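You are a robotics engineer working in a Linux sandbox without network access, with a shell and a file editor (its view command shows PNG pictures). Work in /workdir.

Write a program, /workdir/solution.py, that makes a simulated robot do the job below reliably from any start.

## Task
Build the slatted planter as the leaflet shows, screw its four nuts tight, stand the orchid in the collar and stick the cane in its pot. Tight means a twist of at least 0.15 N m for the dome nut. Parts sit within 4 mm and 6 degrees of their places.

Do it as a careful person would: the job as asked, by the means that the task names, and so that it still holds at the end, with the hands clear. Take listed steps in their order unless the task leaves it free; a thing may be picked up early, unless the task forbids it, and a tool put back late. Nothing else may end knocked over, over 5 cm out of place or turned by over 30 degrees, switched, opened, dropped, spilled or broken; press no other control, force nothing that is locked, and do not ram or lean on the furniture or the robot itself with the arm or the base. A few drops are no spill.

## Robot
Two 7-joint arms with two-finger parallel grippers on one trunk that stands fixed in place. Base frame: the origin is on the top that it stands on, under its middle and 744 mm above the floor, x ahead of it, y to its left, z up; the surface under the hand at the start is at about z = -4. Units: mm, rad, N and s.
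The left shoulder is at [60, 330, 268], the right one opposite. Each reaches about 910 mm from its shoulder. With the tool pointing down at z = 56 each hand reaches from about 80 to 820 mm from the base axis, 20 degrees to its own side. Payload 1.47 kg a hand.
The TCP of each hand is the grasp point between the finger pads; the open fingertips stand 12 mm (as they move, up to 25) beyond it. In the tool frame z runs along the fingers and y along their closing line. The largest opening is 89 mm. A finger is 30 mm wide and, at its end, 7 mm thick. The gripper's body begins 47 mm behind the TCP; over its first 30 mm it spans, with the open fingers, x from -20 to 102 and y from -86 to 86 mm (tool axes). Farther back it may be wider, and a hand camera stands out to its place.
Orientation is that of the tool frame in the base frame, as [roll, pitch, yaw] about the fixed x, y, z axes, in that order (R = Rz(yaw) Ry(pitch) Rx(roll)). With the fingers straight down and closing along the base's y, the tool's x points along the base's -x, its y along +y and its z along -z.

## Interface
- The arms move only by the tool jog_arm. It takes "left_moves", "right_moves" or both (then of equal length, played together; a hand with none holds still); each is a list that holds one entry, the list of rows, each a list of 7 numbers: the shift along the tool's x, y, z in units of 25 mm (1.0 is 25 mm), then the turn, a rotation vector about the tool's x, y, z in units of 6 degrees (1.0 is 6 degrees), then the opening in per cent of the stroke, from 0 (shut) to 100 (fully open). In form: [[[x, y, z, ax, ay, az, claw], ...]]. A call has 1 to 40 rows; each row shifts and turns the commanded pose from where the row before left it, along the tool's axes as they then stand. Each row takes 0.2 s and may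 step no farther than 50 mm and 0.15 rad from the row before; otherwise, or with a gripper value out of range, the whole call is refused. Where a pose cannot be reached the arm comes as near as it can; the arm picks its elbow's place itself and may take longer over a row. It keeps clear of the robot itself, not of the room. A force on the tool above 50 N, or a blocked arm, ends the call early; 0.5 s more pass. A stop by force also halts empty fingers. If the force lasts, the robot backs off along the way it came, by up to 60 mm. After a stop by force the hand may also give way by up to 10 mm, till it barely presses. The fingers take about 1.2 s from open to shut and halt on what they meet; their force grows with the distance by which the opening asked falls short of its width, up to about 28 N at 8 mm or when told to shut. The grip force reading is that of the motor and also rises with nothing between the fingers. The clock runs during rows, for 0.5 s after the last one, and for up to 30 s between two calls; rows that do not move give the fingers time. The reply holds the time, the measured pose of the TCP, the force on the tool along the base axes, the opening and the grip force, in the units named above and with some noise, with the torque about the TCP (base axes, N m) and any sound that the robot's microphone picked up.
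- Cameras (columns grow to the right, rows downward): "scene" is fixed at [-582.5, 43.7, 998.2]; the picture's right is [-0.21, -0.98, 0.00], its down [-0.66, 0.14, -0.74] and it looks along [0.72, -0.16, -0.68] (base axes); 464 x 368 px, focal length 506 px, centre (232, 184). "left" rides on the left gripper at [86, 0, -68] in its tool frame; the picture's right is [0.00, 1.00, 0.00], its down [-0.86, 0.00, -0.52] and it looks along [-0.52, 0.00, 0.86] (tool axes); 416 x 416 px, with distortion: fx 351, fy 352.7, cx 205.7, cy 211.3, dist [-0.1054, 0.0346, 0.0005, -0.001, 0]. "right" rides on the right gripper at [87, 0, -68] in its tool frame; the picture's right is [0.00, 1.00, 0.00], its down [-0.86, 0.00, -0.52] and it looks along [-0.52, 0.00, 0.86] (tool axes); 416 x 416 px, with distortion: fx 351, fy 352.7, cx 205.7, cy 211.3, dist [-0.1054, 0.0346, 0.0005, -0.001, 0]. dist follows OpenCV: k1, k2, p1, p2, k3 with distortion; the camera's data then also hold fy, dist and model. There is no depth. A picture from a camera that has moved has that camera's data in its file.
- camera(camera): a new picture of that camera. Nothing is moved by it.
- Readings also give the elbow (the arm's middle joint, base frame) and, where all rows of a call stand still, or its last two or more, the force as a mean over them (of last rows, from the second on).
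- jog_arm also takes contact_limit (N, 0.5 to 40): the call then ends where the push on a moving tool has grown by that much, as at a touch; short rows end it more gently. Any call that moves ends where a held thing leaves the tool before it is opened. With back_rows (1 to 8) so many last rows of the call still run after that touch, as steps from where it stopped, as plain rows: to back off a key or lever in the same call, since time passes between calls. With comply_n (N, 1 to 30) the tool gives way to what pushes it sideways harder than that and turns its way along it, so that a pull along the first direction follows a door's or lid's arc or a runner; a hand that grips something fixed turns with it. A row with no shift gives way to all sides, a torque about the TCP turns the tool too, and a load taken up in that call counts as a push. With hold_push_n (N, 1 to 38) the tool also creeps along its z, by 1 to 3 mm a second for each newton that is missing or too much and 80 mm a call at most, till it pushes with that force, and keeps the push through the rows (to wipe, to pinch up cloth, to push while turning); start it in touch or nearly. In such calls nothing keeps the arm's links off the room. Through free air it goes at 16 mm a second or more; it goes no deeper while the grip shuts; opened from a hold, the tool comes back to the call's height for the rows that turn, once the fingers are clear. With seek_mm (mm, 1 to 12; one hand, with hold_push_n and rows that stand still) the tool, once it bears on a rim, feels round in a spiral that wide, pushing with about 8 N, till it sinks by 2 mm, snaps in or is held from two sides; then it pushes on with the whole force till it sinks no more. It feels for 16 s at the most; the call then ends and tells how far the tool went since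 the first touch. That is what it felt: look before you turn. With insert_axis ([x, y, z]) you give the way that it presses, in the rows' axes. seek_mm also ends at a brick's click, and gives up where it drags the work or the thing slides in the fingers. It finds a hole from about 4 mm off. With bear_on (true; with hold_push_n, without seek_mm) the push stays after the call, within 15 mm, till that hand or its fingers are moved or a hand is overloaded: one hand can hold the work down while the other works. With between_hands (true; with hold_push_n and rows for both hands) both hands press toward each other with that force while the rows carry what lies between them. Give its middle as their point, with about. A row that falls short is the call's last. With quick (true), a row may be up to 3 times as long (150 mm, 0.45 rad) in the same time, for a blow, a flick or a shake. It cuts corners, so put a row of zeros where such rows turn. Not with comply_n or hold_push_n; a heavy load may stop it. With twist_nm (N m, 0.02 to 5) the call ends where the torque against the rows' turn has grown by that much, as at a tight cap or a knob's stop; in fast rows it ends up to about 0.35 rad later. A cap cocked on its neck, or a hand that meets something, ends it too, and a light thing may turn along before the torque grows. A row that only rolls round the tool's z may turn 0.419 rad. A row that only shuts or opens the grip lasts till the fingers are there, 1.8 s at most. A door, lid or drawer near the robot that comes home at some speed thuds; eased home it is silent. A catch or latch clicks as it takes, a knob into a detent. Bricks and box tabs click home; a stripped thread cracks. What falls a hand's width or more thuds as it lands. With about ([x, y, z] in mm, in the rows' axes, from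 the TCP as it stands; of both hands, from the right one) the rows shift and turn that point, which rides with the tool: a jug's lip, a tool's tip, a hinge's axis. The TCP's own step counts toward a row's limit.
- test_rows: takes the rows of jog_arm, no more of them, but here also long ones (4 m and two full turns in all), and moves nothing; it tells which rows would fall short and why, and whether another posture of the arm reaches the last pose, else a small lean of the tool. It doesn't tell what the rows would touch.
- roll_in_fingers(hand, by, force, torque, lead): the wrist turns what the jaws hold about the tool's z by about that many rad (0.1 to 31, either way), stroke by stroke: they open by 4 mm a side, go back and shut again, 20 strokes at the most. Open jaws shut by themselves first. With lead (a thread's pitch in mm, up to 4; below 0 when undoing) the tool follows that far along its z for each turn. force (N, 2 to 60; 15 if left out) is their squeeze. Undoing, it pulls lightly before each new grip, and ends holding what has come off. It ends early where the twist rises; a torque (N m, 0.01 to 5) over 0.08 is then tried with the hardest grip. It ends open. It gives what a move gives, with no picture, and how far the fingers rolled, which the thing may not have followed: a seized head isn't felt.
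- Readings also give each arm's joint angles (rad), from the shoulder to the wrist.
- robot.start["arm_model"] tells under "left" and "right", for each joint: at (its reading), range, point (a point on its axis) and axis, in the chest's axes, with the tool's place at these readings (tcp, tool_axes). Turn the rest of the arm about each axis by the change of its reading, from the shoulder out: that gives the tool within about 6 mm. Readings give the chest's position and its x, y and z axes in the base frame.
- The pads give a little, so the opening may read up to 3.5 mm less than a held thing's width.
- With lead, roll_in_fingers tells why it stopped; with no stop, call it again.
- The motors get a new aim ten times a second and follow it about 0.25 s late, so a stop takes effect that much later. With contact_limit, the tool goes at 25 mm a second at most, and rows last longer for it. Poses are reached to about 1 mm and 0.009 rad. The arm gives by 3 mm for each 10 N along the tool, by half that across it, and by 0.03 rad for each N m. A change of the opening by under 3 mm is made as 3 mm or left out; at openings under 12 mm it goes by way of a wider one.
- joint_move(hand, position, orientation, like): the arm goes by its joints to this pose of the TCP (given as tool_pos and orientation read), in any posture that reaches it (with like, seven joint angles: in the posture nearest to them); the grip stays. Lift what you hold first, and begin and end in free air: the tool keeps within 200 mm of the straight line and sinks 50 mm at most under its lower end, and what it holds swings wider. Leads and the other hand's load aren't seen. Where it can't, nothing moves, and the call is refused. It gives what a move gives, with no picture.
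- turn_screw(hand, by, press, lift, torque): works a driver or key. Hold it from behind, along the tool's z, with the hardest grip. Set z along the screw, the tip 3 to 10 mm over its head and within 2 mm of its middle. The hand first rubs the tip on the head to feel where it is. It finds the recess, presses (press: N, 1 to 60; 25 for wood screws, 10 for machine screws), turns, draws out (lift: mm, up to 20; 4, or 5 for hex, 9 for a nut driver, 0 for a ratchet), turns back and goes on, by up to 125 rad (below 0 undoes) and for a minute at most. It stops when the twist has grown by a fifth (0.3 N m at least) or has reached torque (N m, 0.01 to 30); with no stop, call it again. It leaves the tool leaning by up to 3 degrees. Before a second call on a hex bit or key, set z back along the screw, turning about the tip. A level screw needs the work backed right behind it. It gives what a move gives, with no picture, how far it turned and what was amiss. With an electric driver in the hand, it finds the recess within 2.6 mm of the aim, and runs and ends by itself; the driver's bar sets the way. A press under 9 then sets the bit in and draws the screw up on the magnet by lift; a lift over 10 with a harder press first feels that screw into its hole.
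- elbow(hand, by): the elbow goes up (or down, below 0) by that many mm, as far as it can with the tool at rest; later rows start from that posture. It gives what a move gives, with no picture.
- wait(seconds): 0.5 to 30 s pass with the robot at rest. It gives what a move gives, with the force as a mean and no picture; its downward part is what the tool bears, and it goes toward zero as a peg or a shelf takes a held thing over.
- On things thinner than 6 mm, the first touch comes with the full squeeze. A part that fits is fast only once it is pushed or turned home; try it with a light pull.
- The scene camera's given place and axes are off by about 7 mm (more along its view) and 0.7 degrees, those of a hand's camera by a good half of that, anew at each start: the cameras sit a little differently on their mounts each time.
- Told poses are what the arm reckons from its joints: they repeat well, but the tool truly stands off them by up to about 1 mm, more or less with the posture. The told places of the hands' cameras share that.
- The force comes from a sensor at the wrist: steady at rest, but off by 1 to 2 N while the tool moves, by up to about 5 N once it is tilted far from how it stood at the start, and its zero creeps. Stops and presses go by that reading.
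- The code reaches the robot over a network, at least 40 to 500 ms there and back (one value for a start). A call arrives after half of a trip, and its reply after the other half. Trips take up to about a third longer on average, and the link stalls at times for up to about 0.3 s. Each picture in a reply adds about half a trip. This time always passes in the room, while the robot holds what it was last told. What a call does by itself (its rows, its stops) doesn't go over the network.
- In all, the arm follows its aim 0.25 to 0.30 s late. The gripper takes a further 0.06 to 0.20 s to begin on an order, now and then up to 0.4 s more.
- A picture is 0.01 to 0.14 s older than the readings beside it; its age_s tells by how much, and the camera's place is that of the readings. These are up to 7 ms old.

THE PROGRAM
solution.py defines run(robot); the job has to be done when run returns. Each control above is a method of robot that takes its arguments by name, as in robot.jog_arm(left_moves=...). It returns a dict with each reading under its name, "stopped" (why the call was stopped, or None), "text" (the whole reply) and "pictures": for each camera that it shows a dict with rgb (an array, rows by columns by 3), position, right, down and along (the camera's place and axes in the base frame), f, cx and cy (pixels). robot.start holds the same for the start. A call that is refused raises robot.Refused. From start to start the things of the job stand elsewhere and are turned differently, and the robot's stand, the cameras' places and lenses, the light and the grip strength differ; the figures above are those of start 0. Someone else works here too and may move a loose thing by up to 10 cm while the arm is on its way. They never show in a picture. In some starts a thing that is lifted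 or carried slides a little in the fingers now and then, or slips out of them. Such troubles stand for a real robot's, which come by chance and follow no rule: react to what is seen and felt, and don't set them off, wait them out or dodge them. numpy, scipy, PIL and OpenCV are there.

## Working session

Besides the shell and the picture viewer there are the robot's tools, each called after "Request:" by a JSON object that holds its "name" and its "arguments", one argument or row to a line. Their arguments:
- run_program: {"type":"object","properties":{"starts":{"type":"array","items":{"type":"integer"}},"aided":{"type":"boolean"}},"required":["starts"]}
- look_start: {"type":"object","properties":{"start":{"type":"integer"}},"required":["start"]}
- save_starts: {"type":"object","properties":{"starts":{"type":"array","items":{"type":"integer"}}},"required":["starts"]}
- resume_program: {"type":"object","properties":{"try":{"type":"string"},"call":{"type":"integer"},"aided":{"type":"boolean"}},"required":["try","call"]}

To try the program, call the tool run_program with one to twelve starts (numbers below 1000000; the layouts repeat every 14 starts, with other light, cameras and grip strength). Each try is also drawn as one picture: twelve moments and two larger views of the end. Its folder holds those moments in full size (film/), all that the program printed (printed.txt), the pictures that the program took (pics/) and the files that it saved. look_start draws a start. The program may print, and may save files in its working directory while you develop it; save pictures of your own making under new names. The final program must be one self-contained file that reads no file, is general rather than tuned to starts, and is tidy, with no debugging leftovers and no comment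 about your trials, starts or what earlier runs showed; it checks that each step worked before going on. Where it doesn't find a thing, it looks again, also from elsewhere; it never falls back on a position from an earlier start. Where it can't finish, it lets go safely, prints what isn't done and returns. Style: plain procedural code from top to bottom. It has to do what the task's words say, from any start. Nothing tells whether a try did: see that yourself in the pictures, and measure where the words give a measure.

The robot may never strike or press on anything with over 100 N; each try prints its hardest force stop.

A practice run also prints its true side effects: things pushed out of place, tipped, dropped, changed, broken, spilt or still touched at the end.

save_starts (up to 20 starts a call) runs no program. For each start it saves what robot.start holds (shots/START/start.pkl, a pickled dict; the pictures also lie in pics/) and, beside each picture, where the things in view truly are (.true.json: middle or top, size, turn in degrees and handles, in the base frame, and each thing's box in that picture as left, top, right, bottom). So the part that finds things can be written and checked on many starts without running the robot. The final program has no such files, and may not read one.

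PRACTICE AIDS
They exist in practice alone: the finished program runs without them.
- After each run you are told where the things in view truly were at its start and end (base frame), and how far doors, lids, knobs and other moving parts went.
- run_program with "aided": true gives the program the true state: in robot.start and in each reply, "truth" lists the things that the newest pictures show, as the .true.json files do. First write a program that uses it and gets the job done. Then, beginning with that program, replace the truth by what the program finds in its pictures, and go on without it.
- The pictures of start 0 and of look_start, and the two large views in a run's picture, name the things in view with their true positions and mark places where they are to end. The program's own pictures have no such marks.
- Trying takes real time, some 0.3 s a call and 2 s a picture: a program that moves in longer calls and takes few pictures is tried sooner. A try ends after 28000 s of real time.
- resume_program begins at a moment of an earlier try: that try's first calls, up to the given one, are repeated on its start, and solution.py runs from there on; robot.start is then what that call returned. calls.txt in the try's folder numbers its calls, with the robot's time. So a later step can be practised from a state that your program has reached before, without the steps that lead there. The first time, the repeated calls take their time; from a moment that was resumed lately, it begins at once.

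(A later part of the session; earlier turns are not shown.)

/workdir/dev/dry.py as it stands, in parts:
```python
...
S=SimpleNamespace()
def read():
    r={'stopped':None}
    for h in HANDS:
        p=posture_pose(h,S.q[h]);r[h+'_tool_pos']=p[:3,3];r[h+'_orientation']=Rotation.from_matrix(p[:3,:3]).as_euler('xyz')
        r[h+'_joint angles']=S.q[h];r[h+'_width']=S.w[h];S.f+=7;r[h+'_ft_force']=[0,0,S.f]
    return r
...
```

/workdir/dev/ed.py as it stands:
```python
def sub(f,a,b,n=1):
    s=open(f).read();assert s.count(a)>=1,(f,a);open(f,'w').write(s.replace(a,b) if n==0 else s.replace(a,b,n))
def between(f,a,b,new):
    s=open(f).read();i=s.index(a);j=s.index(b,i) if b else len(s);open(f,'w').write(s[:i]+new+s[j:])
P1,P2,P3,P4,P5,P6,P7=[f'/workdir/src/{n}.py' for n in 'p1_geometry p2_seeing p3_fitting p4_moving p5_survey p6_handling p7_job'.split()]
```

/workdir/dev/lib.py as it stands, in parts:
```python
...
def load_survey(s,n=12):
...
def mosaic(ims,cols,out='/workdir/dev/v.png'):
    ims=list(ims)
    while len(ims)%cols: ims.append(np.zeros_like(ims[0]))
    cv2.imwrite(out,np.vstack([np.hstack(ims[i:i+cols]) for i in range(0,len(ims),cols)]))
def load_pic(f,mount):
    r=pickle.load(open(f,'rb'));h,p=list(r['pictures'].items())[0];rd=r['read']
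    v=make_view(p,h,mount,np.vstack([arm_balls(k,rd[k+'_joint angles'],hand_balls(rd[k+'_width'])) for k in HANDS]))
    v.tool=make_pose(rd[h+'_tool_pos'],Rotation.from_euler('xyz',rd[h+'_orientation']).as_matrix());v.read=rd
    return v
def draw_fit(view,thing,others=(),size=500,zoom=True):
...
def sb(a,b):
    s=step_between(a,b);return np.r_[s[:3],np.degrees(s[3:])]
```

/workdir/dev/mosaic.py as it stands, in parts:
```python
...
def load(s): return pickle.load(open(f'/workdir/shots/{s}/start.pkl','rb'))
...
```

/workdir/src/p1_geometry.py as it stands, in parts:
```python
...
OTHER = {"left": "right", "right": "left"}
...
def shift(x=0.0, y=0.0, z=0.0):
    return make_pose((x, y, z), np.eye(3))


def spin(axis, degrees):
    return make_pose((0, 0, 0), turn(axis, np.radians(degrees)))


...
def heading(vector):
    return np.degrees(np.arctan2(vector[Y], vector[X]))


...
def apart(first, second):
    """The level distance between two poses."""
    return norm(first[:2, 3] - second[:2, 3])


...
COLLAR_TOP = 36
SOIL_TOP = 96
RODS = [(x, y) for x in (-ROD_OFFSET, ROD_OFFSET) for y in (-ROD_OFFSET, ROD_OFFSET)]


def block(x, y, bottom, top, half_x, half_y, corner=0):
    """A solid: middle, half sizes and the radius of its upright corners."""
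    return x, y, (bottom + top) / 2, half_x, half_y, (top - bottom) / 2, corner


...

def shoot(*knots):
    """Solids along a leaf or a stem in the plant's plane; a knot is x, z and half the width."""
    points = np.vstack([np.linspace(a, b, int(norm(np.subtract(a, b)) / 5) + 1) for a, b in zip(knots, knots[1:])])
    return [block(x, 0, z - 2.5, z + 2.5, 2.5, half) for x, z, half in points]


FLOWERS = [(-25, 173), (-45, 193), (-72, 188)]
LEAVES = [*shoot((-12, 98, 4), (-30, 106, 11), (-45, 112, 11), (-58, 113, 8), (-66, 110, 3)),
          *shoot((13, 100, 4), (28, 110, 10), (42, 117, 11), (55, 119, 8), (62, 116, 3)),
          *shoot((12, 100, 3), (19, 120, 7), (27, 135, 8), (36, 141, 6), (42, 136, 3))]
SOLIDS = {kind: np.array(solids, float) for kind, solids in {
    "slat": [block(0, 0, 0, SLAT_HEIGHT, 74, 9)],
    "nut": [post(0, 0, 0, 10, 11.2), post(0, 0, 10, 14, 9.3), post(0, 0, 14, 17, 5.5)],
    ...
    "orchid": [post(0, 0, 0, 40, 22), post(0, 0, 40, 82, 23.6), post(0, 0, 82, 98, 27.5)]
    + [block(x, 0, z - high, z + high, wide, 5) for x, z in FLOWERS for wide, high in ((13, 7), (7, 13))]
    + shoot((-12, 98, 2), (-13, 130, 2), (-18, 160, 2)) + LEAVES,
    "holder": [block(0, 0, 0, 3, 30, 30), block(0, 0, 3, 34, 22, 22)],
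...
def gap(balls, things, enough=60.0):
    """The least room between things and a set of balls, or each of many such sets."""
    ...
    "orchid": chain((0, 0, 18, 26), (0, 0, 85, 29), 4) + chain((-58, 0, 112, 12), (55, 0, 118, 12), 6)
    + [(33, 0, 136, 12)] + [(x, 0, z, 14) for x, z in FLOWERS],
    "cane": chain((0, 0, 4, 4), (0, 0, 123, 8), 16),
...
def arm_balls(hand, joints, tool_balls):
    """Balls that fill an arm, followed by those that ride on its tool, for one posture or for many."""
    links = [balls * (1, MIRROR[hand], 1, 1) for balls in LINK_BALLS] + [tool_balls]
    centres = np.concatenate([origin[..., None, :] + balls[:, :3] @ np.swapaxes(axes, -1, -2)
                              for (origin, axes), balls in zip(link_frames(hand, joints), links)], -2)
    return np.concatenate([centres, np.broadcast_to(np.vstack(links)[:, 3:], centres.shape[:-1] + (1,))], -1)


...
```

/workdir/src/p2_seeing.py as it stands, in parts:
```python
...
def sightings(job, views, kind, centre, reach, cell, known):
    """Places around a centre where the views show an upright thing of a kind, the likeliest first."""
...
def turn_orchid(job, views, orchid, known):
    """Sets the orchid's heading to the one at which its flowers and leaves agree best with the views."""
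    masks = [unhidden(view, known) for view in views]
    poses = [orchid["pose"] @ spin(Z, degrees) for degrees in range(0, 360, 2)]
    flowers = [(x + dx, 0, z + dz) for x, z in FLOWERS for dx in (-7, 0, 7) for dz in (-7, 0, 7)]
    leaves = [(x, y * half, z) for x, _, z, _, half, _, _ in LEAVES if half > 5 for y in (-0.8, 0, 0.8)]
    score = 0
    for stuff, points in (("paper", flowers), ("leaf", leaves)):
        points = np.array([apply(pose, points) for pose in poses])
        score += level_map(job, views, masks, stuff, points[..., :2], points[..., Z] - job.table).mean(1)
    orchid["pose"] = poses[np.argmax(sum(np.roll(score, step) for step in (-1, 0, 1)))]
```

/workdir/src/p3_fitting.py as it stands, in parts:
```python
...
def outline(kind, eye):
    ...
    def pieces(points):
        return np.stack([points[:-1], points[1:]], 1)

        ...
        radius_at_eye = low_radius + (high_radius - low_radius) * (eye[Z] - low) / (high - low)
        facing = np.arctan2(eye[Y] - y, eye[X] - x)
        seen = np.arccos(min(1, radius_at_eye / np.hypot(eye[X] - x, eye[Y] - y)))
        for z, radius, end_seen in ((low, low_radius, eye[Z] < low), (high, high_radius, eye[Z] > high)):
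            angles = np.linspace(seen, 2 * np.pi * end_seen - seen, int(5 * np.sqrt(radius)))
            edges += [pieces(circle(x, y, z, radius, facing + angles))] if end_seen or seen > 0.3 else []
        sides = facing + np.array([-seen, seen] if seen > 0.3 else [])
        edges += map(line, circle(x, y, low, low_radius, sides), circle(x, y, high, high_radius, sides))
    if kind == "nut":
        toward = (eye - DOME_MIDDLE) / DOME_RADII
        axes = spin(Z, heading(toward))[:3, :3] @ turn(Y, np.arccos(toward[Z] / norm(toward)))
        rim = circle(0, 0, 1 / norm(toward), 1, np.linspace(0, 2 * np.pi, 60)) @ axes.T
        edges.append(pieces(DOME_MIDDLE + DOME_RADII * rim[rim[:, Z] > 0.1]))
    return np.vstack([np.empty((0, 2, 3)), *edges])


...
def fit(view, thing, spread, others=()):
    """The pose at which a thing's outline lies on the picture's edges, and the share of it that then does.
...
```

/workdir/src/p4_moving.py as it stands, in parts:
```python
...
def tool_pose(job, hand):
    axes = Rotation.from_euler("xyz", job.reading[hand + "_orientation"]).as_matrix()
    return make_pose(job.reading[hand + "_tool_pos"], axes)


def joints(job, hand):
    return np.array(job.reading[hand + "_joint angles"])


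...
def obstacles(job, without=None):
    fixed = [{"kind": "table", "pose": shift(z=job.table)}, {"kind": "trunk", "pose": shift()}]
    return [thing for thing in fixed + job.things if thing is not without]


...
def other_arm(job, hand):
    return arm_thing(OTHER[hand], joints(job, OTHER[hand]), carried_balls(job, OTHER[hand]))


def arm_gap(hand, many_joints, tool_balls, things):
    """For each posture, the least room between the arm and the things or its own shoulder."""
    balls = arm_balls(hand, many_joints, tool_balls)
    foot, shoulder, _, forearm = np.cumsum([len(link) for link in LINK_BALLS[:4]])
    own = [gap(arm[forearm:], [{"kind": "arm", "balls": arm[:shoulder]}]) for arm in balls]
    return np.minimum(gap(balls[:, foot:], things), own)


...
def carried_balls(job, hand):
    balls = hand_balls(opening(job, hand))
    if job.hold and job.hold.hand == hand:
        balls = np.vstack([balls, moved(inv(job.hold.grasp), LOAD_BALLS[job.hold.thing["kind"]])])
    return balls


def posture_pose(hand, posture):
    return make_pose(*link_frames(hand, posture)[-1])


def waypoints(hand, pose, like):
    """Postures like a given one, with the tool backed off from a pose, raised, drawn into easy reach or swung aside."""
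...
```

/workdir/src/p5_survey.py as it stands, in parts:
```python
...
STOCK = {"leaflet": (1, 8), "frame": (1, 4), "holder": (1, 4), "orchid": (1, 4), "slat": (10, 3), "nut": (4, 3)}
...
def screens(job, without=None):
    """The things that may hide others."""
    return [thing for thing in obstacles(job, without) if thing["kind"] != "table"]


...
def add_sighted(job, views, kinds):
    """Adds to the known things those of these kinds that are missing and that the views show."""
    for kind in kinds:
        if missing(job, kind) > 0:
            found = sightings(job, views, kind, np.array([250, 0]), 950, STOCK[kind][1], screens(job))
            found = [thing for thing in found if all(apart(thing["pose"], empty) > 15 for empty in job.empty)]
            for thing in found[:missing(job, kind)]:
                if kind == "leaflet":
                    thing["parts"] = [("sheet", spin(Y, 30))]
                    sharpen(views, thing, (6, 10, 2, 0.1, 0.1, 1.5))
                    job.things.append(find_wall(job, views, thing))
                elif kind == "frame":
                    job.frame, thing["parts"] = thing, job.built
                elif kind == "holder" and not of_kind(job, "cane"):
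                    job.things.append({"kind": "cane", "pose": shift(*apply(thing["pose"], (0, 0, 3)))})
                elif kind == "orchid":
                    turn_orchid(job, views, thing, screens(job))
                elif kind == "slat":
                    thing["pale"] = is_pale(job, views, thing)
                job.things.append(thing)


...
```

View /workdir/dev/v.png

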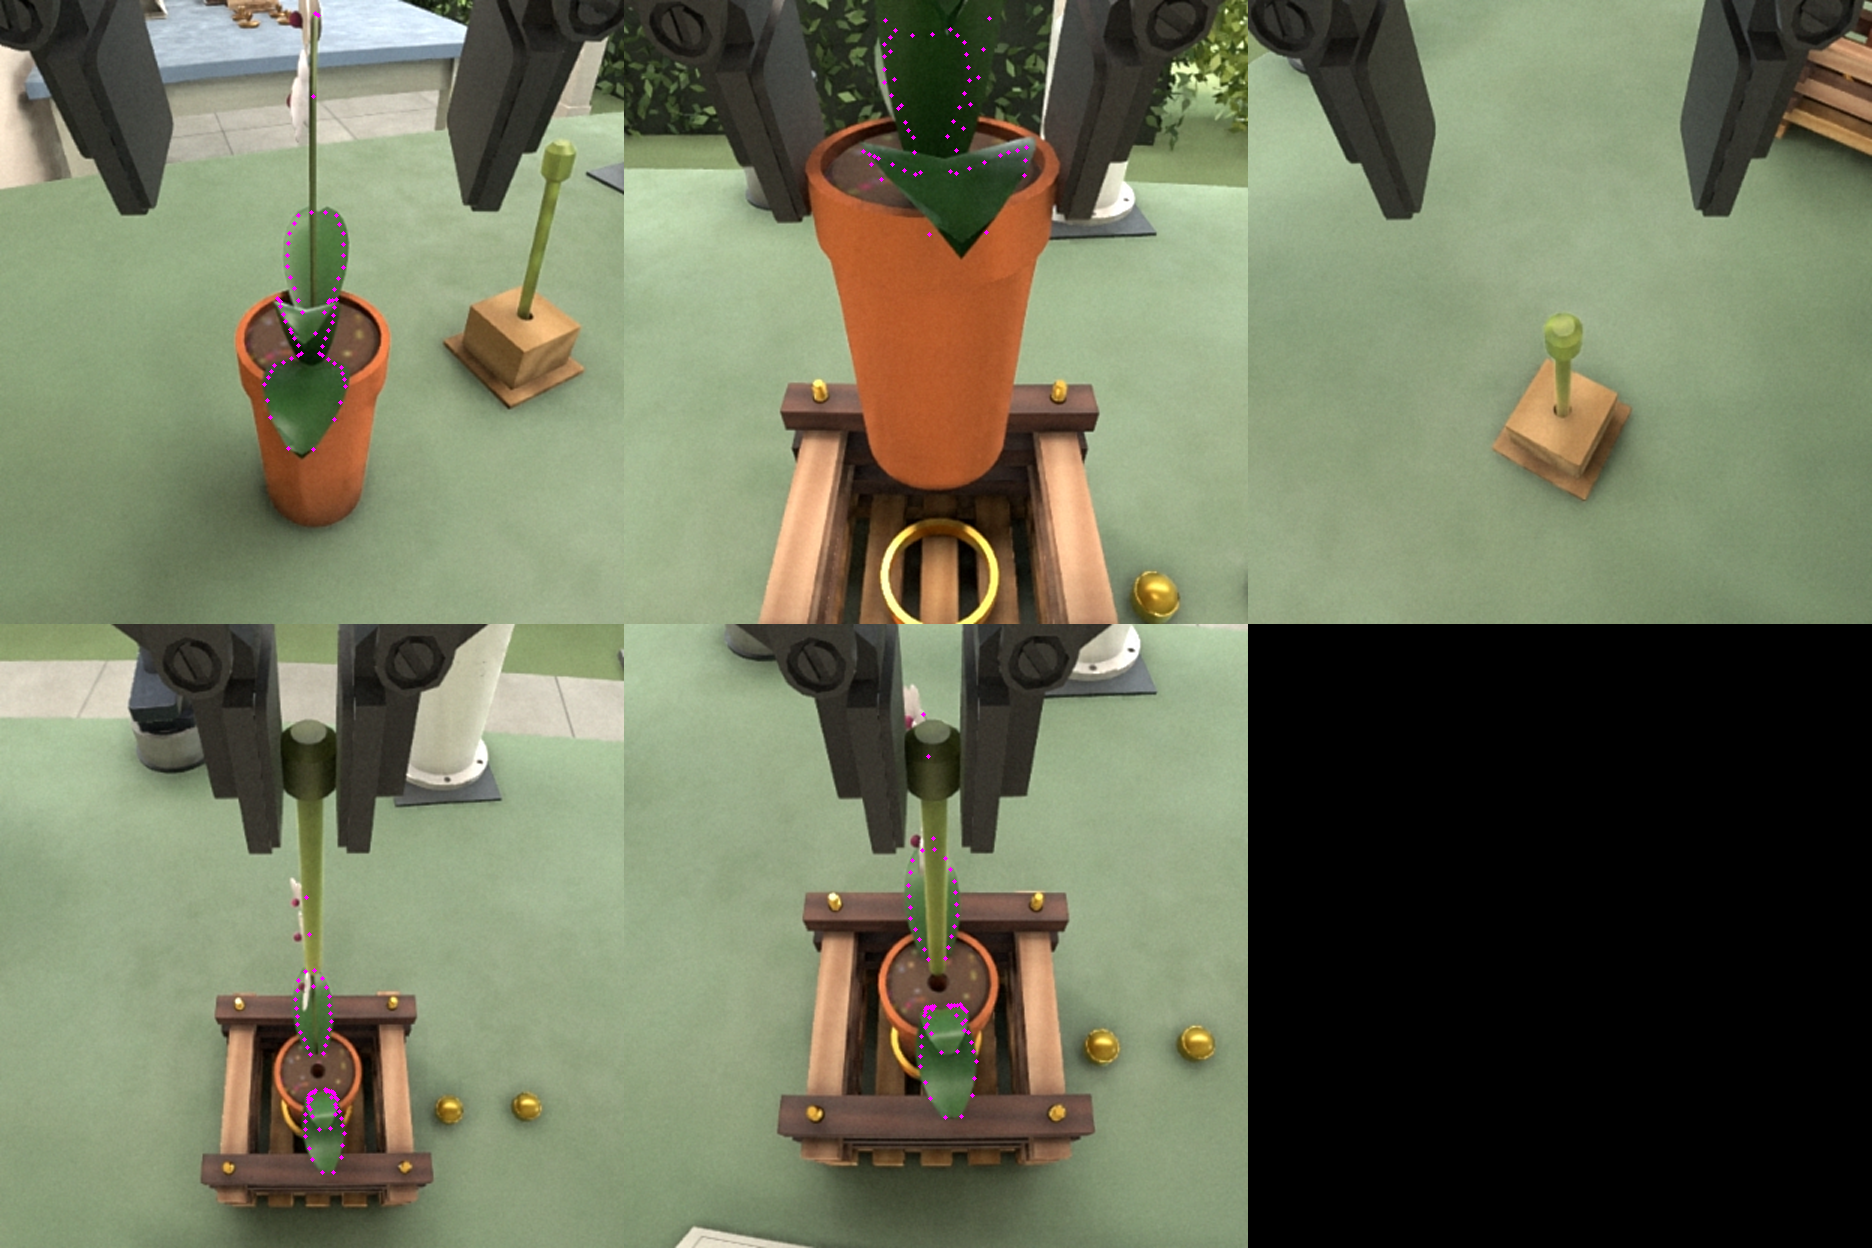

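```bash
cd /workdir; cd dev; python3 t16.py 9 2>&1 | cut -c1-260
```

```text
9 l1.2/0[4,3s] l1.3/0[3,2s] l1.3/0[4,2s] l1.3/0[2,1s] r1.5/0[6,2s] r1.8/-15[3,1s] l1.5/0[6,1s] FAIL a slat of layer 4: the right arm has no clear way ['r1.9/0'] total 15s
Traceback (most recent call last):
  File "/workdir/dev/t16.py", line 9, in <module>
    for t in of_kind(job,V['kind']):
                         ~^^^^^^^^
KeyError: "local variable ''kind'' is not defined"
```

```bash
cd /workdir/dev; cat > t22.py <<'E'
import sys
exec(open('dry.py').read())
tb=S.tb
while tb.tb_next: print(tb.tb_frame.f_code.co_name,end=' ');tb=tb.tb_next
V=tb.tb_frame.f_locals
h=V['hand'];g=V['goal'];T=[*obstacles(job),other_arm(job,h)];balls=carried_balls(job,h)
print('other',joints(job,OTHER[h]),tool_pose(job,OTHER[h])[:3,3],job.frame['pose'][:3,3])
for t in job.things:
    if t['kind'] not in('slat','nut'): print(t['kind'],t['pose'][:3,3],heading(t['pose'][:,0]))
for e in (joints(job,h),g):
  print()
  for q in [e,*waypoints(h,posture_pose(h,e),e)][:22]:
    B=arm_balls(h,q,balls);print(q,posture_pose(h,q)[:3,3].round(),[(t['kind'],round(float(gap(B[4:],[t]))),int(gap(B[4:,None],[t]).argmin())) for t in T if gap(B[4:],[t])<25],arm_gap(h,q[None],balls,[]))
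E
python3 t22.py 9 2>&1 | cut -c1-260;python3 t22.py 4 2>&1 | cut -c1-260
```

```text
9 l1.2/0[4,3s] l1.3/0[3,2s] l1.3/0[4,2s] l1.3/0[2,1s] r1.5/0[6,2s] r1.8/-15[3,1s] l1.5/0[6,1s] FAIL a slat of layer 4: the right arm has no clear way ['r1.9/0'] total 15s
<module> lay_slat fetch take_ take other [-1.15 -0.44 -0.11  1.88 -0.05  1.7   0.05] [145.41 648.76 430.  ] [414. -92.  -4.]
wall [763.68 -35.75  -4.  ] 3.0000000000000004
leaflet [530.8  -51.99  -4.  ] 1.5391953709402673
frame [414. -92.  -4.] 177.0
cane [ 258. -448.   -1.] 0.0
holder [ 258. -448.   -4.] 84.0
orchid [ 498. -484.   -4.] -125.00000000000001

[-1.15 -0.44 -0.11  1.88 -0.05  1.7   0.05] [ 145. -649.  430.] [] [60.]
[-1.13 -0.37 -0.12  1.66 -0.05  1.84  0.05] [ 145. -649.  480.] [] [60.]
[-1.73 -0.37 -0.12  1.66 -0.05  1.84  0.05] [ -49. -641.  480.] [] [60.]
[-0.53 -0.37 -0.12  1.66 -0.05  1.84  0.05] [ 310. -545.  480.] [] [60.]
[-1.18 -0.24 -0.09  1.35 -0.02  2.03  0.03] [ 145. -649.  540.] [] [60.]
[-1.78 -0.24 -0.09  1.35 -0.02  2.03  0.03] [ -49. -641.  540.] [] [60.]
[-0.58 -0.24 -0.09  1.35 -0.02  2.03  0.03] [ 310. -545.  540.] [] [60.]
[-1.31  0.06 -0.    0.71 -0.    2.37  0.  ] [ 145. -649.  610.] [] [60.]
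[-1.91  0.06 -0.    0.71 -0.    2.37  0.  ] [ -49. -641.  610.] [] [60.]
[-0.71  0.06 -0.    0.71 -0.    2.37  0.  ] [ 310. -545.  610.] [] [60.]
[-1.15 -0.43 -0.11  1.84 -0.05  1.73  0.05] [ 145. -649.  440.] [] [60.]
[-1.75 -0.43 -0.11  1.84 -0.05  1.73  0.05] [ -49. -641.  440.] [] [60.]
[-0.55 -0.43 -0.11  1.84 -0.05  1.73  0.05] [ 310. -545.  440.] [] [60.]
[-1.18 -0.26 -0.1   1.7  -0.03  1.7   0.03] [ 158. -697.  440.] [] [60.]
[-1.78 -0.26 -0.1   1.7  -0.03  1.7   0.03] [ -66. -688.  440.] [] [60.]
[-0.58 -0.26 -0.1   1.7  -0.03  1.7   0.03] [ 348. -577.  440.] [] [60.]
[-1.31 -0.09  0.    1.53 -0.    1.7   0.  ] [ 171. -745.  440.] [] [60.]
[-1.91 -0.09  0.    1.53 -0.    1.7   0.  ] [ -83. -736.  440.] [] [60.]
[-0.71 -0.09  0.    1.53 -0.    1.7   0.  ] [ 386. -610.  440.] [] [60.]

[-0.01  0.32 -0.    2.    0.    0.83 -2.68] [ 582. -337.  109.] [('leaflet', 13, 66), ('orchid', 8, 135)] [60.]
[-0.01  0.24 -0.    1.94  0.    0.96 -2.68] [ 582. -337.  159.] [('orchid', 16, 134)] [60.]
[-0.61  0.24 -0.    1.94  0.    0.96 -2.68] [ 487. -631.  159.] [] [60.]
[ 0.59  0.24 -0.    1.94  0.    0.96 -2.68] [495. -41. 159.] [] [60.]
[-0.01  0.18 -0.    1.85  0.    1.12 -2.68] [ 582. -337.  219.] [] [60.]
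[-0.61  0.18 -0.    1.85  0.    1.12 -2.68] [ 487. -631.  219.] [] [60.]
[ 0.59  0.18 -0.    1.85  0.    1.12 -2.68] [495. -41. 219.] [] [60.]
[-0.01  0.15 -0.    1.69  0.    1.31 -2.68] [ 582. -337.  289.] [] [60.]
[-0.61  0.15 -0.    1.69  0.    1.31 -2.68] [ 487. -631.  289.] [] [60.]
[ 0.59  0.15 -0.    1.69  0.    1.31 -2.68] [495. -41. 289.] [] [60.]
[-0.01  0.2  -0.    1.88  0.    1.06 -2.68] [ 582. -337.  200.] [] [60.]
[-0.61  0.2  -0.    1.88  0.    1.06 -2.68] [ 487. -631.  200.] [] [60.]
[ 0.59  0.2  -0.    1.88  0.    1.06 -2.68] [495. -41. 200.] [] [60.]
[-0.01  0.05 -0.    2.07  0.    1.03 -2.68] [ 536. -336.  200.] [] [60.]
[-0.61  0.05 -0.    2.07  0.    1.03 -2.68] [ 449. -604.  200.] [] [60.]
[ 0.59  0.05 -0.    2.07  0.    1.03 -2.68] [456. -67. 200.] [] [60.]
[-0.01 -0.1   0.    2.24  0.    1.01 -2.68] [ 490. -336.  200.] [] [60.]
[-0.61 -0.1   0.    2.24  0.    1.01 -2.68] [ 412. -578.  200.] [] [60.]
[ 0.59 -0.1   0.    2.24  0.    1.01 -2.68] [418. -92. 200.] [] [60.]
[-0.01  0.15 -0.    1.71  0.    1.28 -2.68] [ 582. -337.  280.] [] [60.]
[-0.61  0.15 -0.    1.71  0.    1.28 -2.68] [ 487. -631.  280.] [] [60.]
[ 0.59  0.15 -0.    1.71  0.    1.28 -2.68] [495. -41. 280.] [] [60.]
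4 l1.2/0[5,3s] l1.3/0[3,2s] l1.3/0[5,1s] l1.5/0[3,1s] l1.4/0[3,2s] l1.8/0[3,1s] l1.2/0[3,1s] r3.2/45[5,0s] r2.1/15[3,1s] l2.3/-15[6,0s] 
   a nut r1.4/0 turn[120, 120] press0.6[8,3s] 
   a nut r1.2/0 turn[120, 120] press0.6[6,3s] 
   a nut l1.1/0 turn[60, 180] press0.6[5,2s] 
   a nut r1.8/0 turn[120, 120] press2.1[5,1s] FAIL the orchid: the left arm has no clear way ['l4.7/65', 'r1.9/-20'] total 25s
<module> stand_orchid fetch take_ take park other [-1.15 -0.44 -0.11  1.88 -0.05  1.7   0.05] [ 145.41 -648.76  430.  ] [550. -64.  -4.]
wall [502.46 544.32  -4.  ] 97.00000000000001
leaflet [518.36 319.34  -4.  ] 96.67812720767999
frame [550. -64.  -4.] 114.00000000000001
cane [874. 201.  -1.] 0.0
holder [874. 201.  -4.] 48.00000000000001
orchid [360.   0.  -4.] 90.0

[ 1.41  0.91 -0.07  1.37 -0.63  1.79  2.57] [313. -81.  79.] [('orchid', 21, 48), ('arm', 5, 16)] [60.]
[ 1.47  1.01 -0.1   1.13 -0.6   1.92  2.5 ] [ 290. -121.  100.] [('trunk', 23, 7), ('arm', -45, 16)] [60.]
[ 0.87  1.01 -0.1   1.13 -0.6   1.92  2.5 ] [505.  88. 100.] [('frame', -11, 160)] [60.]
[ 2.07  1.01 -0.1   1.13 -0.6   1.92  2.5 ] [  -4. -172.  100.] [('trunk', -55, 9)] [60.]
[ 1.52  1.3  -0.13  0.54 -0.61  2.19  2.34] [ 263. -168.  125.] [('trunk', -1, 7), ('arm', -78, 16)] [60.]
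[ 0.92  1.3  -0.13  0.54 -0.61  2.19  2.34] [509.  34. 125.] [('frame', 20, 58)] [60.]
[ 2.12  1.3  -0.13  0.54 -0.61  2.19  2.34] [ -53. -195.  125.] [('trunk', -37, 8)] [60.]
[ 1.45  0.72 -0.11  1.36 -0.66  1.95  2.43] [313. -81. 200.] [('orchid', 1, 34), ('arm', -12, 18)] [60.]
[ 0.85  0.72 -0.11  1.36 -0.66  1.95  2.43] [501. 133. 200.] [] [60.]
[ 2.05  0.72 -0.11  1.36 -0.66  1.95  2.43] [  37. -152.  200.] [('trunk', -48, 9)] [60.]
[ 1.44  0.63 -0.07  1.5  -0.66  1.92  2.49] [299. -59. 200.] [('orchid', 13, 48), ('arm', -8, 18)] [60.]
[ 0.84  0.63 -0.07  1.5  -0.66  1.92  2.49] [477. 144. 200.] [] [60.]
[ 2.04  0.63 -0.07  1.5  -0.66  1.92  2.49] [  38. -126.  200.] [('trunk', -55, 10)] [60.]
[ 1.48  0.55 -0.1   1.63 -0.63  1.89  2.52] [285. -36. 200.] [('arm', -7, 17)] [60.]
[ 0.88  0.55 -0.1   1.63 -0.63  1.89  2.52] [453. 155. 200.] [] [60.]
[ 2.08  0.55 -0.1   1.63 -0.63  1.89  2.52] [ 39. -99. 200.] [('trunk', -54, 10)] [60.]
[ 1.43  0.65 -0.07  1.25 -0.73  2.09  2.32] [313. -81. 280.] [('arm', 10, 18)] [60.]
[ 0.83  0.65 -0.07  1.25 -0.73  2.09  2.32] [501. 133. 280.] [] [60.]
[ 2.03  0.65 -0.07  1.25 -0.73  2.09  2.32] [  37. -152.  280.] [('trunk', -55, 10)] [60.]
[ 1.45  0.55 -0.08  1.41 -0.7   2.06  2.37] [299. -59. 280.] [('arm', 7, 17)] [60.]
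[ 0.85  0.55 -0.08  1.41 -0.7   2.06  2.37] [477. 144. 280.] [] [60.]
[ 2.05  0.55 -0.08  1.41 -0.7   2.06  2.37] [  38. -126.  280.] [('trunk', -57, 10)] [60.]

[-0.86 -0.49  0.4   1.87  0.19  1.72 -0.21] [379. 415. 430.] [] [60.]
[-0.86 -0.41  0.4   1.66  0.16  1.86 -0.18] [379. 415. 480.] [] [60.]
[-1.46 -0.41  0.4   1.66  0.16  1.86 -0.18] [275. 580. 480.] [('wall', -146, 159)] [60.]
[-0.26 -0.41  0.4   1.66  0.16  1.86 -0.18] [371. 221. 480.] [] [60.]
[-0.85 -0.27  0.42  1.35  0.12  2.04 -0.13] [379. 415. 540.] [] [60.]
[-1.45 -0.27  0.42  1.35  0.12  2.04 -0.13] [275. 580. 540.] [('wall', -146, 159)] [60.]
[-0.25 -0.27  0.42  1.35  0.12  2.04 -0.13] [371. 221. 540.] [] [60.]
[-0.6   0.07  0.4   0.71 -0.04  2.37  0.03] [379. 415. 610.] [] [60.]
[-1.2   0.07  0.4   0.71 -0.04  2.37  0.03] [275. 580. 610.] [('wall', -146, 159)] [60.]
[-0.    0.07  0.4   0.71 -0.04  2.37  0.03] [371. 221. 610.] [] [60.]
[-0.87 -0.48  0.4   1.83  0.18  1.75 -0.21] [379. 415. 440.] [] [60.]
[-1.47 -0.48  0.4   1.83  0.18  1.75 -0.21] [275. 580. 440.] [('wall', -146, 159)] [60.]
[-0.27 -0.48  0.4   1.83  0.18  1.75 -0.21] [371. 221. 440.] [] [60.]
[-0.85 -0.3   0.46  1.7   0.13  1.71 -0.13] [427. 428. 440.] [('wall', 25, 135)] [60.]
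[-1.45 -0.3   0.46  1.7   0.13  1.71 -0.13] [307. 618. 440.] [('wall', -179, 159)] [60.]
[-0.25 -0.3   0.46  1.7   0.13  1.71 -0.13] [418. 204. 440.] [] [60.]
[-0.89 -0.11  0.57  1.53  0.06  1.71 -0.05] [475. 441. 440.] [('wall', 18, 135)] [60.]
[-1.49 -0.11  0.57  1.53  0.06  1.71 -0.05] [340. 656. 440.] [('wall', -213, 159)] [60.]
[-0.29 -0.11  0.57  1.53  0.06  1.71 -0.05] [466. 187. 440.] [] [60.]
```

```bash
cd /workdir/dev; cat > t23.py <<'E'
from lib import *
for s in map(int,sys.argv[1:]):
    job,views,T=load_survey(s);job.things=[];job.built=[];job.empty=[]
    add_sighted(job,views,['leaflet']);out=[ 'leaflet %.2f'%job.things[-1]['score'] if job.things else 'noleaf']
    for kind in list(STOCK)[1:]:
        F=sightings(job,views,kind,np.array([250,0]),950,STOCK[kind][1],screens(job))
        tr=[f for f in F if any(t['kind']==kind and apart(t['pose'],f['pose'])<20 for t in T)]
        fa=[f for f in F if not any(f is t for t in tr)]
        out.append('%s %s(%d/%d) | %s;'%(kind,' '.join('%.2f'%f['score'] for f in tr[-3:]),len(tr),sum(t['kind']==kind for t in T),' '.join('%.2f'%f['score'] for f in fa[:3])))
        for f in tr:
            if kind=='orchid': turn_orchid(job,views,f,screens(job))
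        job.things+=tr
    print(s,*out,flush=True)
E
(python3 t23.py 0 1 2 3 4 5 6 > /tmp/a.txt & python3 t23.py 7 8 9 10 11 12 13 > /tmp/b.txt; wait; cat /tmp/a.txt /tmp/b.txt)
```

```text
0 leaflet 0.67 frame 0.67(1/1) | ; holder 0.62(1/1) | 0.37 0.36 0.35; orchid 0.72(1/1) | 0.41 0.41; slat 0.64 0.61 0.59(10/10) | ; nut 0.63 0.59 0.58(3/3) | 0.57;
1 leaflet 0.49 frame 0.65(1/1) | ; holder 0.63(1/1) | ; orchid 0.81(1/1) | 0.43 0.43 0.41; slat 0.53 0.51 0.47(10/10) | ; nut 0.60 0.55 0.52(4/4) | ;
2 leaflet 0.70 frame 0.73(1/1) | ; holder 0.74(1/1) | 0.39 0.39 0.38; orchid 0.71(1/1) | 0.39 0.37 0.37; slat 0.75 0.75 0.74(10/10) | 0.39; nut 0.84 0.83 0.82(3/3) | 0.80;
3 leaflet 0.68 frame 0.72(1/1) | ; holder 0.76(1/1) | 0.38 0.38 0.37; orchid 0.85(1/1) | 0.45 0.44 0.41; slat 0.57 0.54 0.51(10/10) | ; nut 0.64 0.59 0.59(3/3) | 0.71;
4 leaflet 0.58 frame 0.63(1/1) | ; holder 0.35(1/1) | 0.37 0.35; orchid 0.83(1/1) | 0.43 0.40 0.39; slat 0.52 0.50 0.47(10/10) | 0.48; nut 0.78 0.66 0.63(3/3) | 0.65;
5 leaflet 0.63 frame 0.71(1/1) | ; holder 0.67(1/1) | 0.37 0.36 0.35; orchid 0.72(1/1) | 0.40 0.38; slat 0.59 0.57 0.51(10/10) | ; nut 0.65 0.51 0.48(4/4) | ;
6 leaflet 0.68 frame 0.61(1/1) | ; holder 0.58(1/1) | 0.39 0.38 0.37; orchid 0.78(1/1) | 0.43 0.41 0.39; slat 0.76 0.74 0.55(10/10) | ; nut 0.84 0.83 0.80(4/4) | ;
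7 leaflet 0.54 frame 0.75(1/1) | ; holder 0.78(1/1) | 0.46 0.40 0.38; orchid 0.76(1/1) | 0.40 0.38; slat 0.73 0.67 0.62(10/10) | 0.37; nut 0.82 0.80 0.80(3/3) | 0.81;
8 leaflet 0.69 frame 0.62(1/1) | ; holder 0.75(1/1) | 0.38 0.37 0.36; orchid 0.89(1/1) | 0.45 0.44 0.43; slat 0.81 0.67 0.58(10/10) | 0.37; nut 0.84 0.83 0.83(3/3) | 0.82;
9 leaflet 0.69 frame 0.76(1/1) | ; holder 0.70(1/1) | 0.37 0.36 0.36; orchid 0.84(1/1) | 0.41; slat 0.71 0.71 0.70(10/10) | 0.41; nut 0.86 0.84 0.59(4/4) | ;
10 leaflet 0.75 frame 0.55(1/1) | ; holder 0.76(1/1) | 0.36 0.36; orchid 0.65(1/1) | 0.46 0.44 0.44; slat 0.79 0.76 0.71(10/10) | ; nut 0.86 0.85 0.78(4/4) | ;
11 leaflet 0.65 frame 0.44(1/1) | ; holder 0.72(1/1) | ; orchid 0.79(1/1) | 0.44 0.41 0.41; slat 0.61 0.60 0.53(10/10) | 0.37; nut 0.78 0.71 0.60(4/4) | ;
12 leaflet 0.67 frame 0.74(1/1) | ; holder 0.70(1/1) | 0.39 0.37 0.37; orchid 0.81(1/1) | 0.39 0.38 0.36; slat 0.65 0.64 0.58(10/10) | ; nut 0.79 0.68 0.62(4/4) | ;
13 leaflet 0.72 frame 0.72(1/1) | ; holder 0.69(1/1) | 0.38 0.36 0.36; orchid 0.76(1/1) | 0.43 0.42 0.39; slat 0.66 0.62 0.59(10/10) | 0.36; nut 0.89 0.77 0.72(3/3) | 0.83;
```

```bash
cd /workdir; grep -v 'glide err' runs/013_start3/printed.txt | cut -c1-200 | sed -n '8,34p;66,90p'
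```

```text
  #232 480s jog_a l [568.2 504.5 109.5] F [-0.4, 0.5, -0.3] M [-0.05, -0.06, 0.0] q7 0.192 w 36.1 0.1 q    
  #233 482s jog_a l [566.8 504.8  54.2] F [-0.6, 0.2, -0.2] M [-0.01, -0.08, -0.01] q7 0.188 w 36.1 0.0 q    
  #234 484s jog_a l [566.7 504.1  24.4] F [-0.7, 0.3, -0.5] M [-0.04, -0.11, -0.01] q7 0.188 w 36.1 0.1 q  {'contact_limit': 5}  
  #235 486s jog_a l [566.7 504.1  24.4] F [-0.6, 0.4, -0.4] M [-0.03, -0.08, 0.0] q7 0.188 w 21.3 27.4 q    
  #236 488s jog_a l [567.1 504.1  69.8] F [-0.5, 0.4, -0.7] M [-0.04, -0.07, -0.01] q7 0.188 w 21.3 28.6 q    
  #237 490s joint l [538.  193.9 156.5] F [-0.5, 0.1, -0.9] M [0.0, -0.05, 0.0] q7 -1.37 w 21.3 28.2 q [ 0.25  0.17  0.03  2.04 -0.01  0.93 -1.37]   
  travel err [-0.16  0.44 -0.17] [0.0s]
  #238 pic
  fit nut (538.4 193.7 128.8 h-124.8 t0.3) d[-0.23  0.37  0.03  0.01 -0.04 -0.  ] share 0.91 [0.1s]
  fit frame (478.7 141.7 -2.4 h175.3 t0.1) d[-0.96  0.41  0.65  0.    0.07  0.03] share 0.86 [0.5s]
  #239 492s jog_a l [538.6 192.8 132.9] F [-0.2, 0.0, -0.6] M [0.01, -0.02, -0.01] q7 -1.367 w 21.3 27.6 q    
  #240 494s jog_a l [539.  193.5 129.1] F [0.1, 1.1, 1.4] M [0.01, -0.04, 0.0] q7 -1.365 w 21.3 27.6 q  {'contact_limit': 3}  
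  #241 496s jog_a l [537.7 193.  126.1] F [-0.6, 0.4, -0.1] M [-0.02, -0.06, -0.02] q7 -1.365 w 21.3 27.9 q  {'contact_limit': 3} STOP stopped in row 4 (left hand): the force on the tool changed by as
  #242 498s jog_a r [ 145.4 -648.7  429.5] F [-0.4, 0.1, 0.2] M [-0.03, -0.08, -0.02] q7 0.068 w 0.0 22.7 q    
  #243 501s joint r [ 556.6 -549.1  308.8] F [-0.6, 0.3, 0.4] M [-0.03, -0.06, 0.03] q7 -0.485 w 0.0 22.7 q [-0.34 -0.14 -0.01  2.19 -0.54  0.59 -0.48]   
  #244 504s joint r [393.6  72.5 175.4] F [-0.1, -0.7, 0.3] M [0.0, -0.01, 0.0] q7 -1.019 w 0.0 22.5 q [ 0.41  0.16  0.15  2.48 -1.05 -0.51 -1.02]   
  travel err [ 1.79 -0.92  0.25] [0.1s]
  #245 507s jog_a r [417.5 133.3 120.6] F [-0.1, -0.7, 0.3] M [0.02, 0.01, 0.02] q7 -1.297 w 0.0 22.6 q    
  #246 509s jog_a r [417.3 133.3 113. ] F [-0.3, -0.9, 1.3] M [-0.02, 0.0, -0.01] q7 -1.319 w 0.0 22.7 q  {'contact_limit': 3} STOP stopped in row 9 (right hand): the force on the tool changed by as m
  #247 510s jog_a r [417.5 133.4 113. ] F [-0.2, -0.6, 3.0] M [-0.01, -0.02, -0.02] q7 -1.323 w 0.0 22.4 q    
  #248 511s jog_a r [417.5 133.4 113. ] F [-0.5, -1.4, 4.7] M [0.0, 0.01, 0.01] q7 -1.325 w 0.0 23.1 q    
  #249 512s jog_a r [417.5 133.5 113. ] F [-1.1, -1.8, 6.3] M [-0.02, 0.0, -0.02] q7 -1.326 w 0.0 22.9 q    
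  #250 513s jog_a r [417.5 133.5 112.9] F [-2.1, -3.3, 9.6] M [-0.04, 0.01, -0.03] q7 -1.33 w 0.0 22.5 q    
  #251 514s jog_a l [538.6 193.  125.9] F [0.3, 0.3, -0.3] M [0.0, 0.0, 0.0] q7 -1.874 w 21.3 28.0 q  {'twist_nm': 0.1}  
  #252 515s jog_a l [538.6 193.  125.9] F [-0.2, 0.2, -0.3] M [-0.01, -0.03, 0.01] q7 -1.874 w 35.6 0.0 q    
  #253 518s jog_a l [538.6 193.6 126.1] F [-0.4, 0.1, 0.1] M [0.0, -0.08, 0.0] q7 1.712 w 35.6 0.0 q    
  #254 519s jog_a l [538.5 193.5 126.3] F [-0.5, -0.1, 0.3] M [0.02, -0.05, 0.01] q7 1.71 w 22.7 27.9 q    
  #286 590s jog_a l [538.4 192.9 120.7] F [-0.4, 0.5, -0.4] M [-0.05, -0.11, -0.01] q7 1.717 w 21.3 28.1 q    
  #287 593s jog_a l [538.7 193.4 120.3] F [2.3, 1.2, -0.4] M [0.04, -0.04, 0.0] q7 -1.869 w 21.3 28.3 q  {'twist_nm': 0.1}  
  #288 594s jog_a l [538.6 192.9 120.5] F [0.1, 0.0, -0.7] M [0.01, 0.01, -0.01] q7 -1.874 w 35.6 0.0 q    
  #289 597s jog_a l [538.2 193.2 120.8] F [-0.4, 0.3, -0.2] M [-0.01, -0.06, -0.01] q7 1.721 w 35.6 0.0 q    
  #290 599s jog_a l [538.7 192.9 120.8] F [0.9, 0.0, -0.4] M [-0.02, -0.02, 0.01] q7 1.71 w 22.7 27.9 q    
  #291 602s jog_a l [538.7 193.1 120.2] F [-0.2, 0.4, -0.5] M [-0.07, -0.02, -0.02] q7 -1.868 w 22.7 28.0 q  {'twist_nm': 0.1}  
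  #292 603s jog_a l [538.7 193.1 120.3] F [0.0, 0.4, -0.5] M [-0.05, 0.0, -0.01] q7 -1.868 w 35.6 0.0 q    
  #293 606s jog_a l [538.2 192.4 120.9] F [-0.1, 0.1, 0.0] M [0.0, -0.02, -0.01] q7 1.716 w 35.6 0.1 q    
  #294 607s jog_a l [538.4 192.8 120.1] F [1.4, 0.4, 0.0] M [-0.05, 0.0, -0.01] q7 1.705 w 22.7 28.2 q    
  #295 608s jog_a l [538.  192.7 120. ] F [-0.6, 0.6, -0.4] M [-0.02, -0.06, -0.15] q7 1.009 w 21.3 28.0 q  {'twist_nm': 0.1} STOP stopped in row 3 (left hand): the torque grew by the amount asked; th
  #296 612s jog_a l [538.3 192.5 120. ] F [0.1, 0.1, -0.2] M [-0.05, 0.0, -0.06] q7 0.836 w 21.3 28.1 q  {'twist_nm': 0.25} STOP stopped in row 8 (left hand): the torque grew by the amount asked; the 
  #297 614s jog_a l [538.3 192.5 119.9] F [-0.1, 0.1, -0.2] M [-0.01, -0.02, -0.01] q7 0.836 w 35.6 0.0 q    
  #298 615s jog_a l [538.6 192.1 205.4] F [-0.6, 0.0, 0.0] M [0.0, -0.09, -0.01] q7 0.855 w 35.6 0.2 q    
  #299 616s jog_a r [418.2 134.2 122.6] F [0.1, -0.7, 0.4] M [-0.01, 0.03, 0.02] q7 -1.304 w 0.0 23.5 q    
  #300 618s jog_a r [391.7  73.8 177. ] F [0.0, -0.8, 0.3] M [0.03, 0.02, 0.01] q7 -1.047 w 0.0 22.5 q    
TRUTH [(' frame', [477.0, 143.0, 49.0], 175.0, 0), ('orchid', [529.0, -214.0, 100.0], 62.0, 0), ('d cane', [392.0, -232.0, 66.0], -89.0, 3), ('me nut', [672.0, 443.0, 6.0], 96.0, 0), ('me nut', [493.0
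END real 906s calls 300
                                                                                                                                                                                                        
```

```bash
cd /workdir/dev; cat > e.py <<'E'
from ed import *
between(P1,'def shoot(','SOLIDS = {','''def shoot(*knots):
    """Points along a leaf or a stem in the plant's plane: x, z and half the width."""
    return np.vstack([np.linspace(a, b, int(norm(np.subtract(a, b)) / 5), endpoint=False)
                      for a, b in zip(knots, knots[1:])] + [knots[-1]])


FLOWERS = [(-25, -3.5, 173), (-45, -3.5, 193), (-72, -3.5, 188)]
STEM = shoot((-12, 98, 2), (-13, 130, 2), (-18, 160, 2))
LEAVES = [shoot((-12, 98, 4), (-30, 106, 11), (-45, 112, 11), (-58, 113, 8), (-66, 110, 3)),
          shoot((13, 100, 4), (28, 110, 10), (42, 117, 11), (55, 119, 8), (62, 116, 3)),
          shoot((12, 100, 3), (19, 120, 7), (27, 135, 8), (36, 141, 6), (42, 136, 3))]
''')
sub(P1,'''    + [block(x, 0, z - high, z + high, wide, 5) for x, z in FLOWERS for wide, high in ((13, 7), (7, 13))]
    + shoot((-12, 98, 2), (-13, 130, 2), (-18, 160, 2)) + LEAVES,''','''    + [block(x, y, z - high, z + high, wide, 5) for x, y, z in FLOWERS for wide, high in ((13, 7), (7, 13))]
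    + [block(x, 0, z - 2.5, z + 2.5, 2.5, half) for x, z, half in np.vstack([STEM, *LEAVES])],''')
sub(P1,'[(x, 0, z, 14) for x, z in FLOWERS]','[(*flower, 14) for flower in FLOWERS]')
sub(P1,'SOIL_TOP = 96\n','SOIL_TOP = 96\nHOLE_DEPTH = 32\n')
sub(P2,'[(x + dx, 0, z + dz) for x, z in FLOWERS','[(x + dx, y, z + dz) for x, y, z in FLOWERS')
sub(P2,'for x, _, z, _, half, _, _ in LEAVES if','for x, z, half in np.vstack(LEAVES) if')
sub(P3,'''    if kind == "nut":
''','''    if kind == "orchid":
        edges += [pieces(leaf[:, [0, 2, 1]] * (1, side, 1) + (0, 0, 2.5)) for leaf in LEAVES for side in (-1, 1)]
    if kind == "nut":
''')
E
python3 e.py; cat > t24.py <<'E'
from lib import *
ims=[]
for n in (231,238,254,257):
    r=pickle.load(open(f'../runs/014_start3/v{n:04d}.pkl','rb'));job=SimpleNamespace(**r['job'])
    v=load_pic(f'../runs/014_start3/v{n:04d}.pkl',job.mount['left'])
    t=[t for t in r['truth'] if t['name']=='potted orchid'][0]
    p=shift(*t['centre'][:2],t['foot_top_z'][0])@spin(Z,t['yaw'])@shift(10.3)
    o=dict(kind='orchid',pose=p@spin(Z,21));turn_orchid(job,[v],o,[]);print(n,'turn',sb(p,o['pose']))
    for d in (-5,0,5):
        q,s=fit(v,dict(kind='orchid',pose=p@spin(Z,d)),(2,2,1,.1,.1,3),[job.frame] if n<240 else []);print(d,sb(p,q),s)
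    ims.append(draw_fit(v,dict(kind='orchid',pose=q),size=600))
mosaic(ims,2)
E
python3 t24.py
```

```text
231 turn [-0.  0.  0.  0.  0. -1.]
-5 [-0.42  0.21 -0.14  0.01  0.06 -1.14] 0.7575605678194955
0 [-0.38  0.21 -0.14  0.01  0.06 -1.09] 0.7485365435916881
5 [-0.47  0.21 -0.12  0.01  0.03  1.16] 0.7288980330713316
238 turn [-0.  0.  0.  0.  0.  1.]
-5 [ 0.16 -0.2   0.54 -0.    0.03 -1.01] 0.6545553605640374
0 [ 0.06 -0.19  0.5  -0.    0.03 -1.02] 0.6578425741943876
5 [ 0.08 -0.18  0.5   0.01  0.05 -0.99] 0.6687296215655868
254 turn [0. 0. 0. 0. 0. 1.]
-5 [-1.08 -0.44  0.67 -0.02 -0.02 -1.83] 0.7189012435217667
0 [-1.   -0.45  0.72 -0.02 -0.02 -1.6 ] 0.7113274804768237
5 [-0.95 -0.55  0.91 -0.   -0.02  0.62] 0.6667496434269511
257 turn [0. 0. 0. 0. 0. 1.]
-5 [-0.51 -0.47  0.94 -0.03 -0.02 -1.57] 0.6583052012938287
0 [-0.53 -0.48  0.93 -0.02 -0.02  0.74] 0.6316131516408867
5 [-0.49 -0.49  0.97 -0.03 -0.02  0.99] 0.6557732348385239
```

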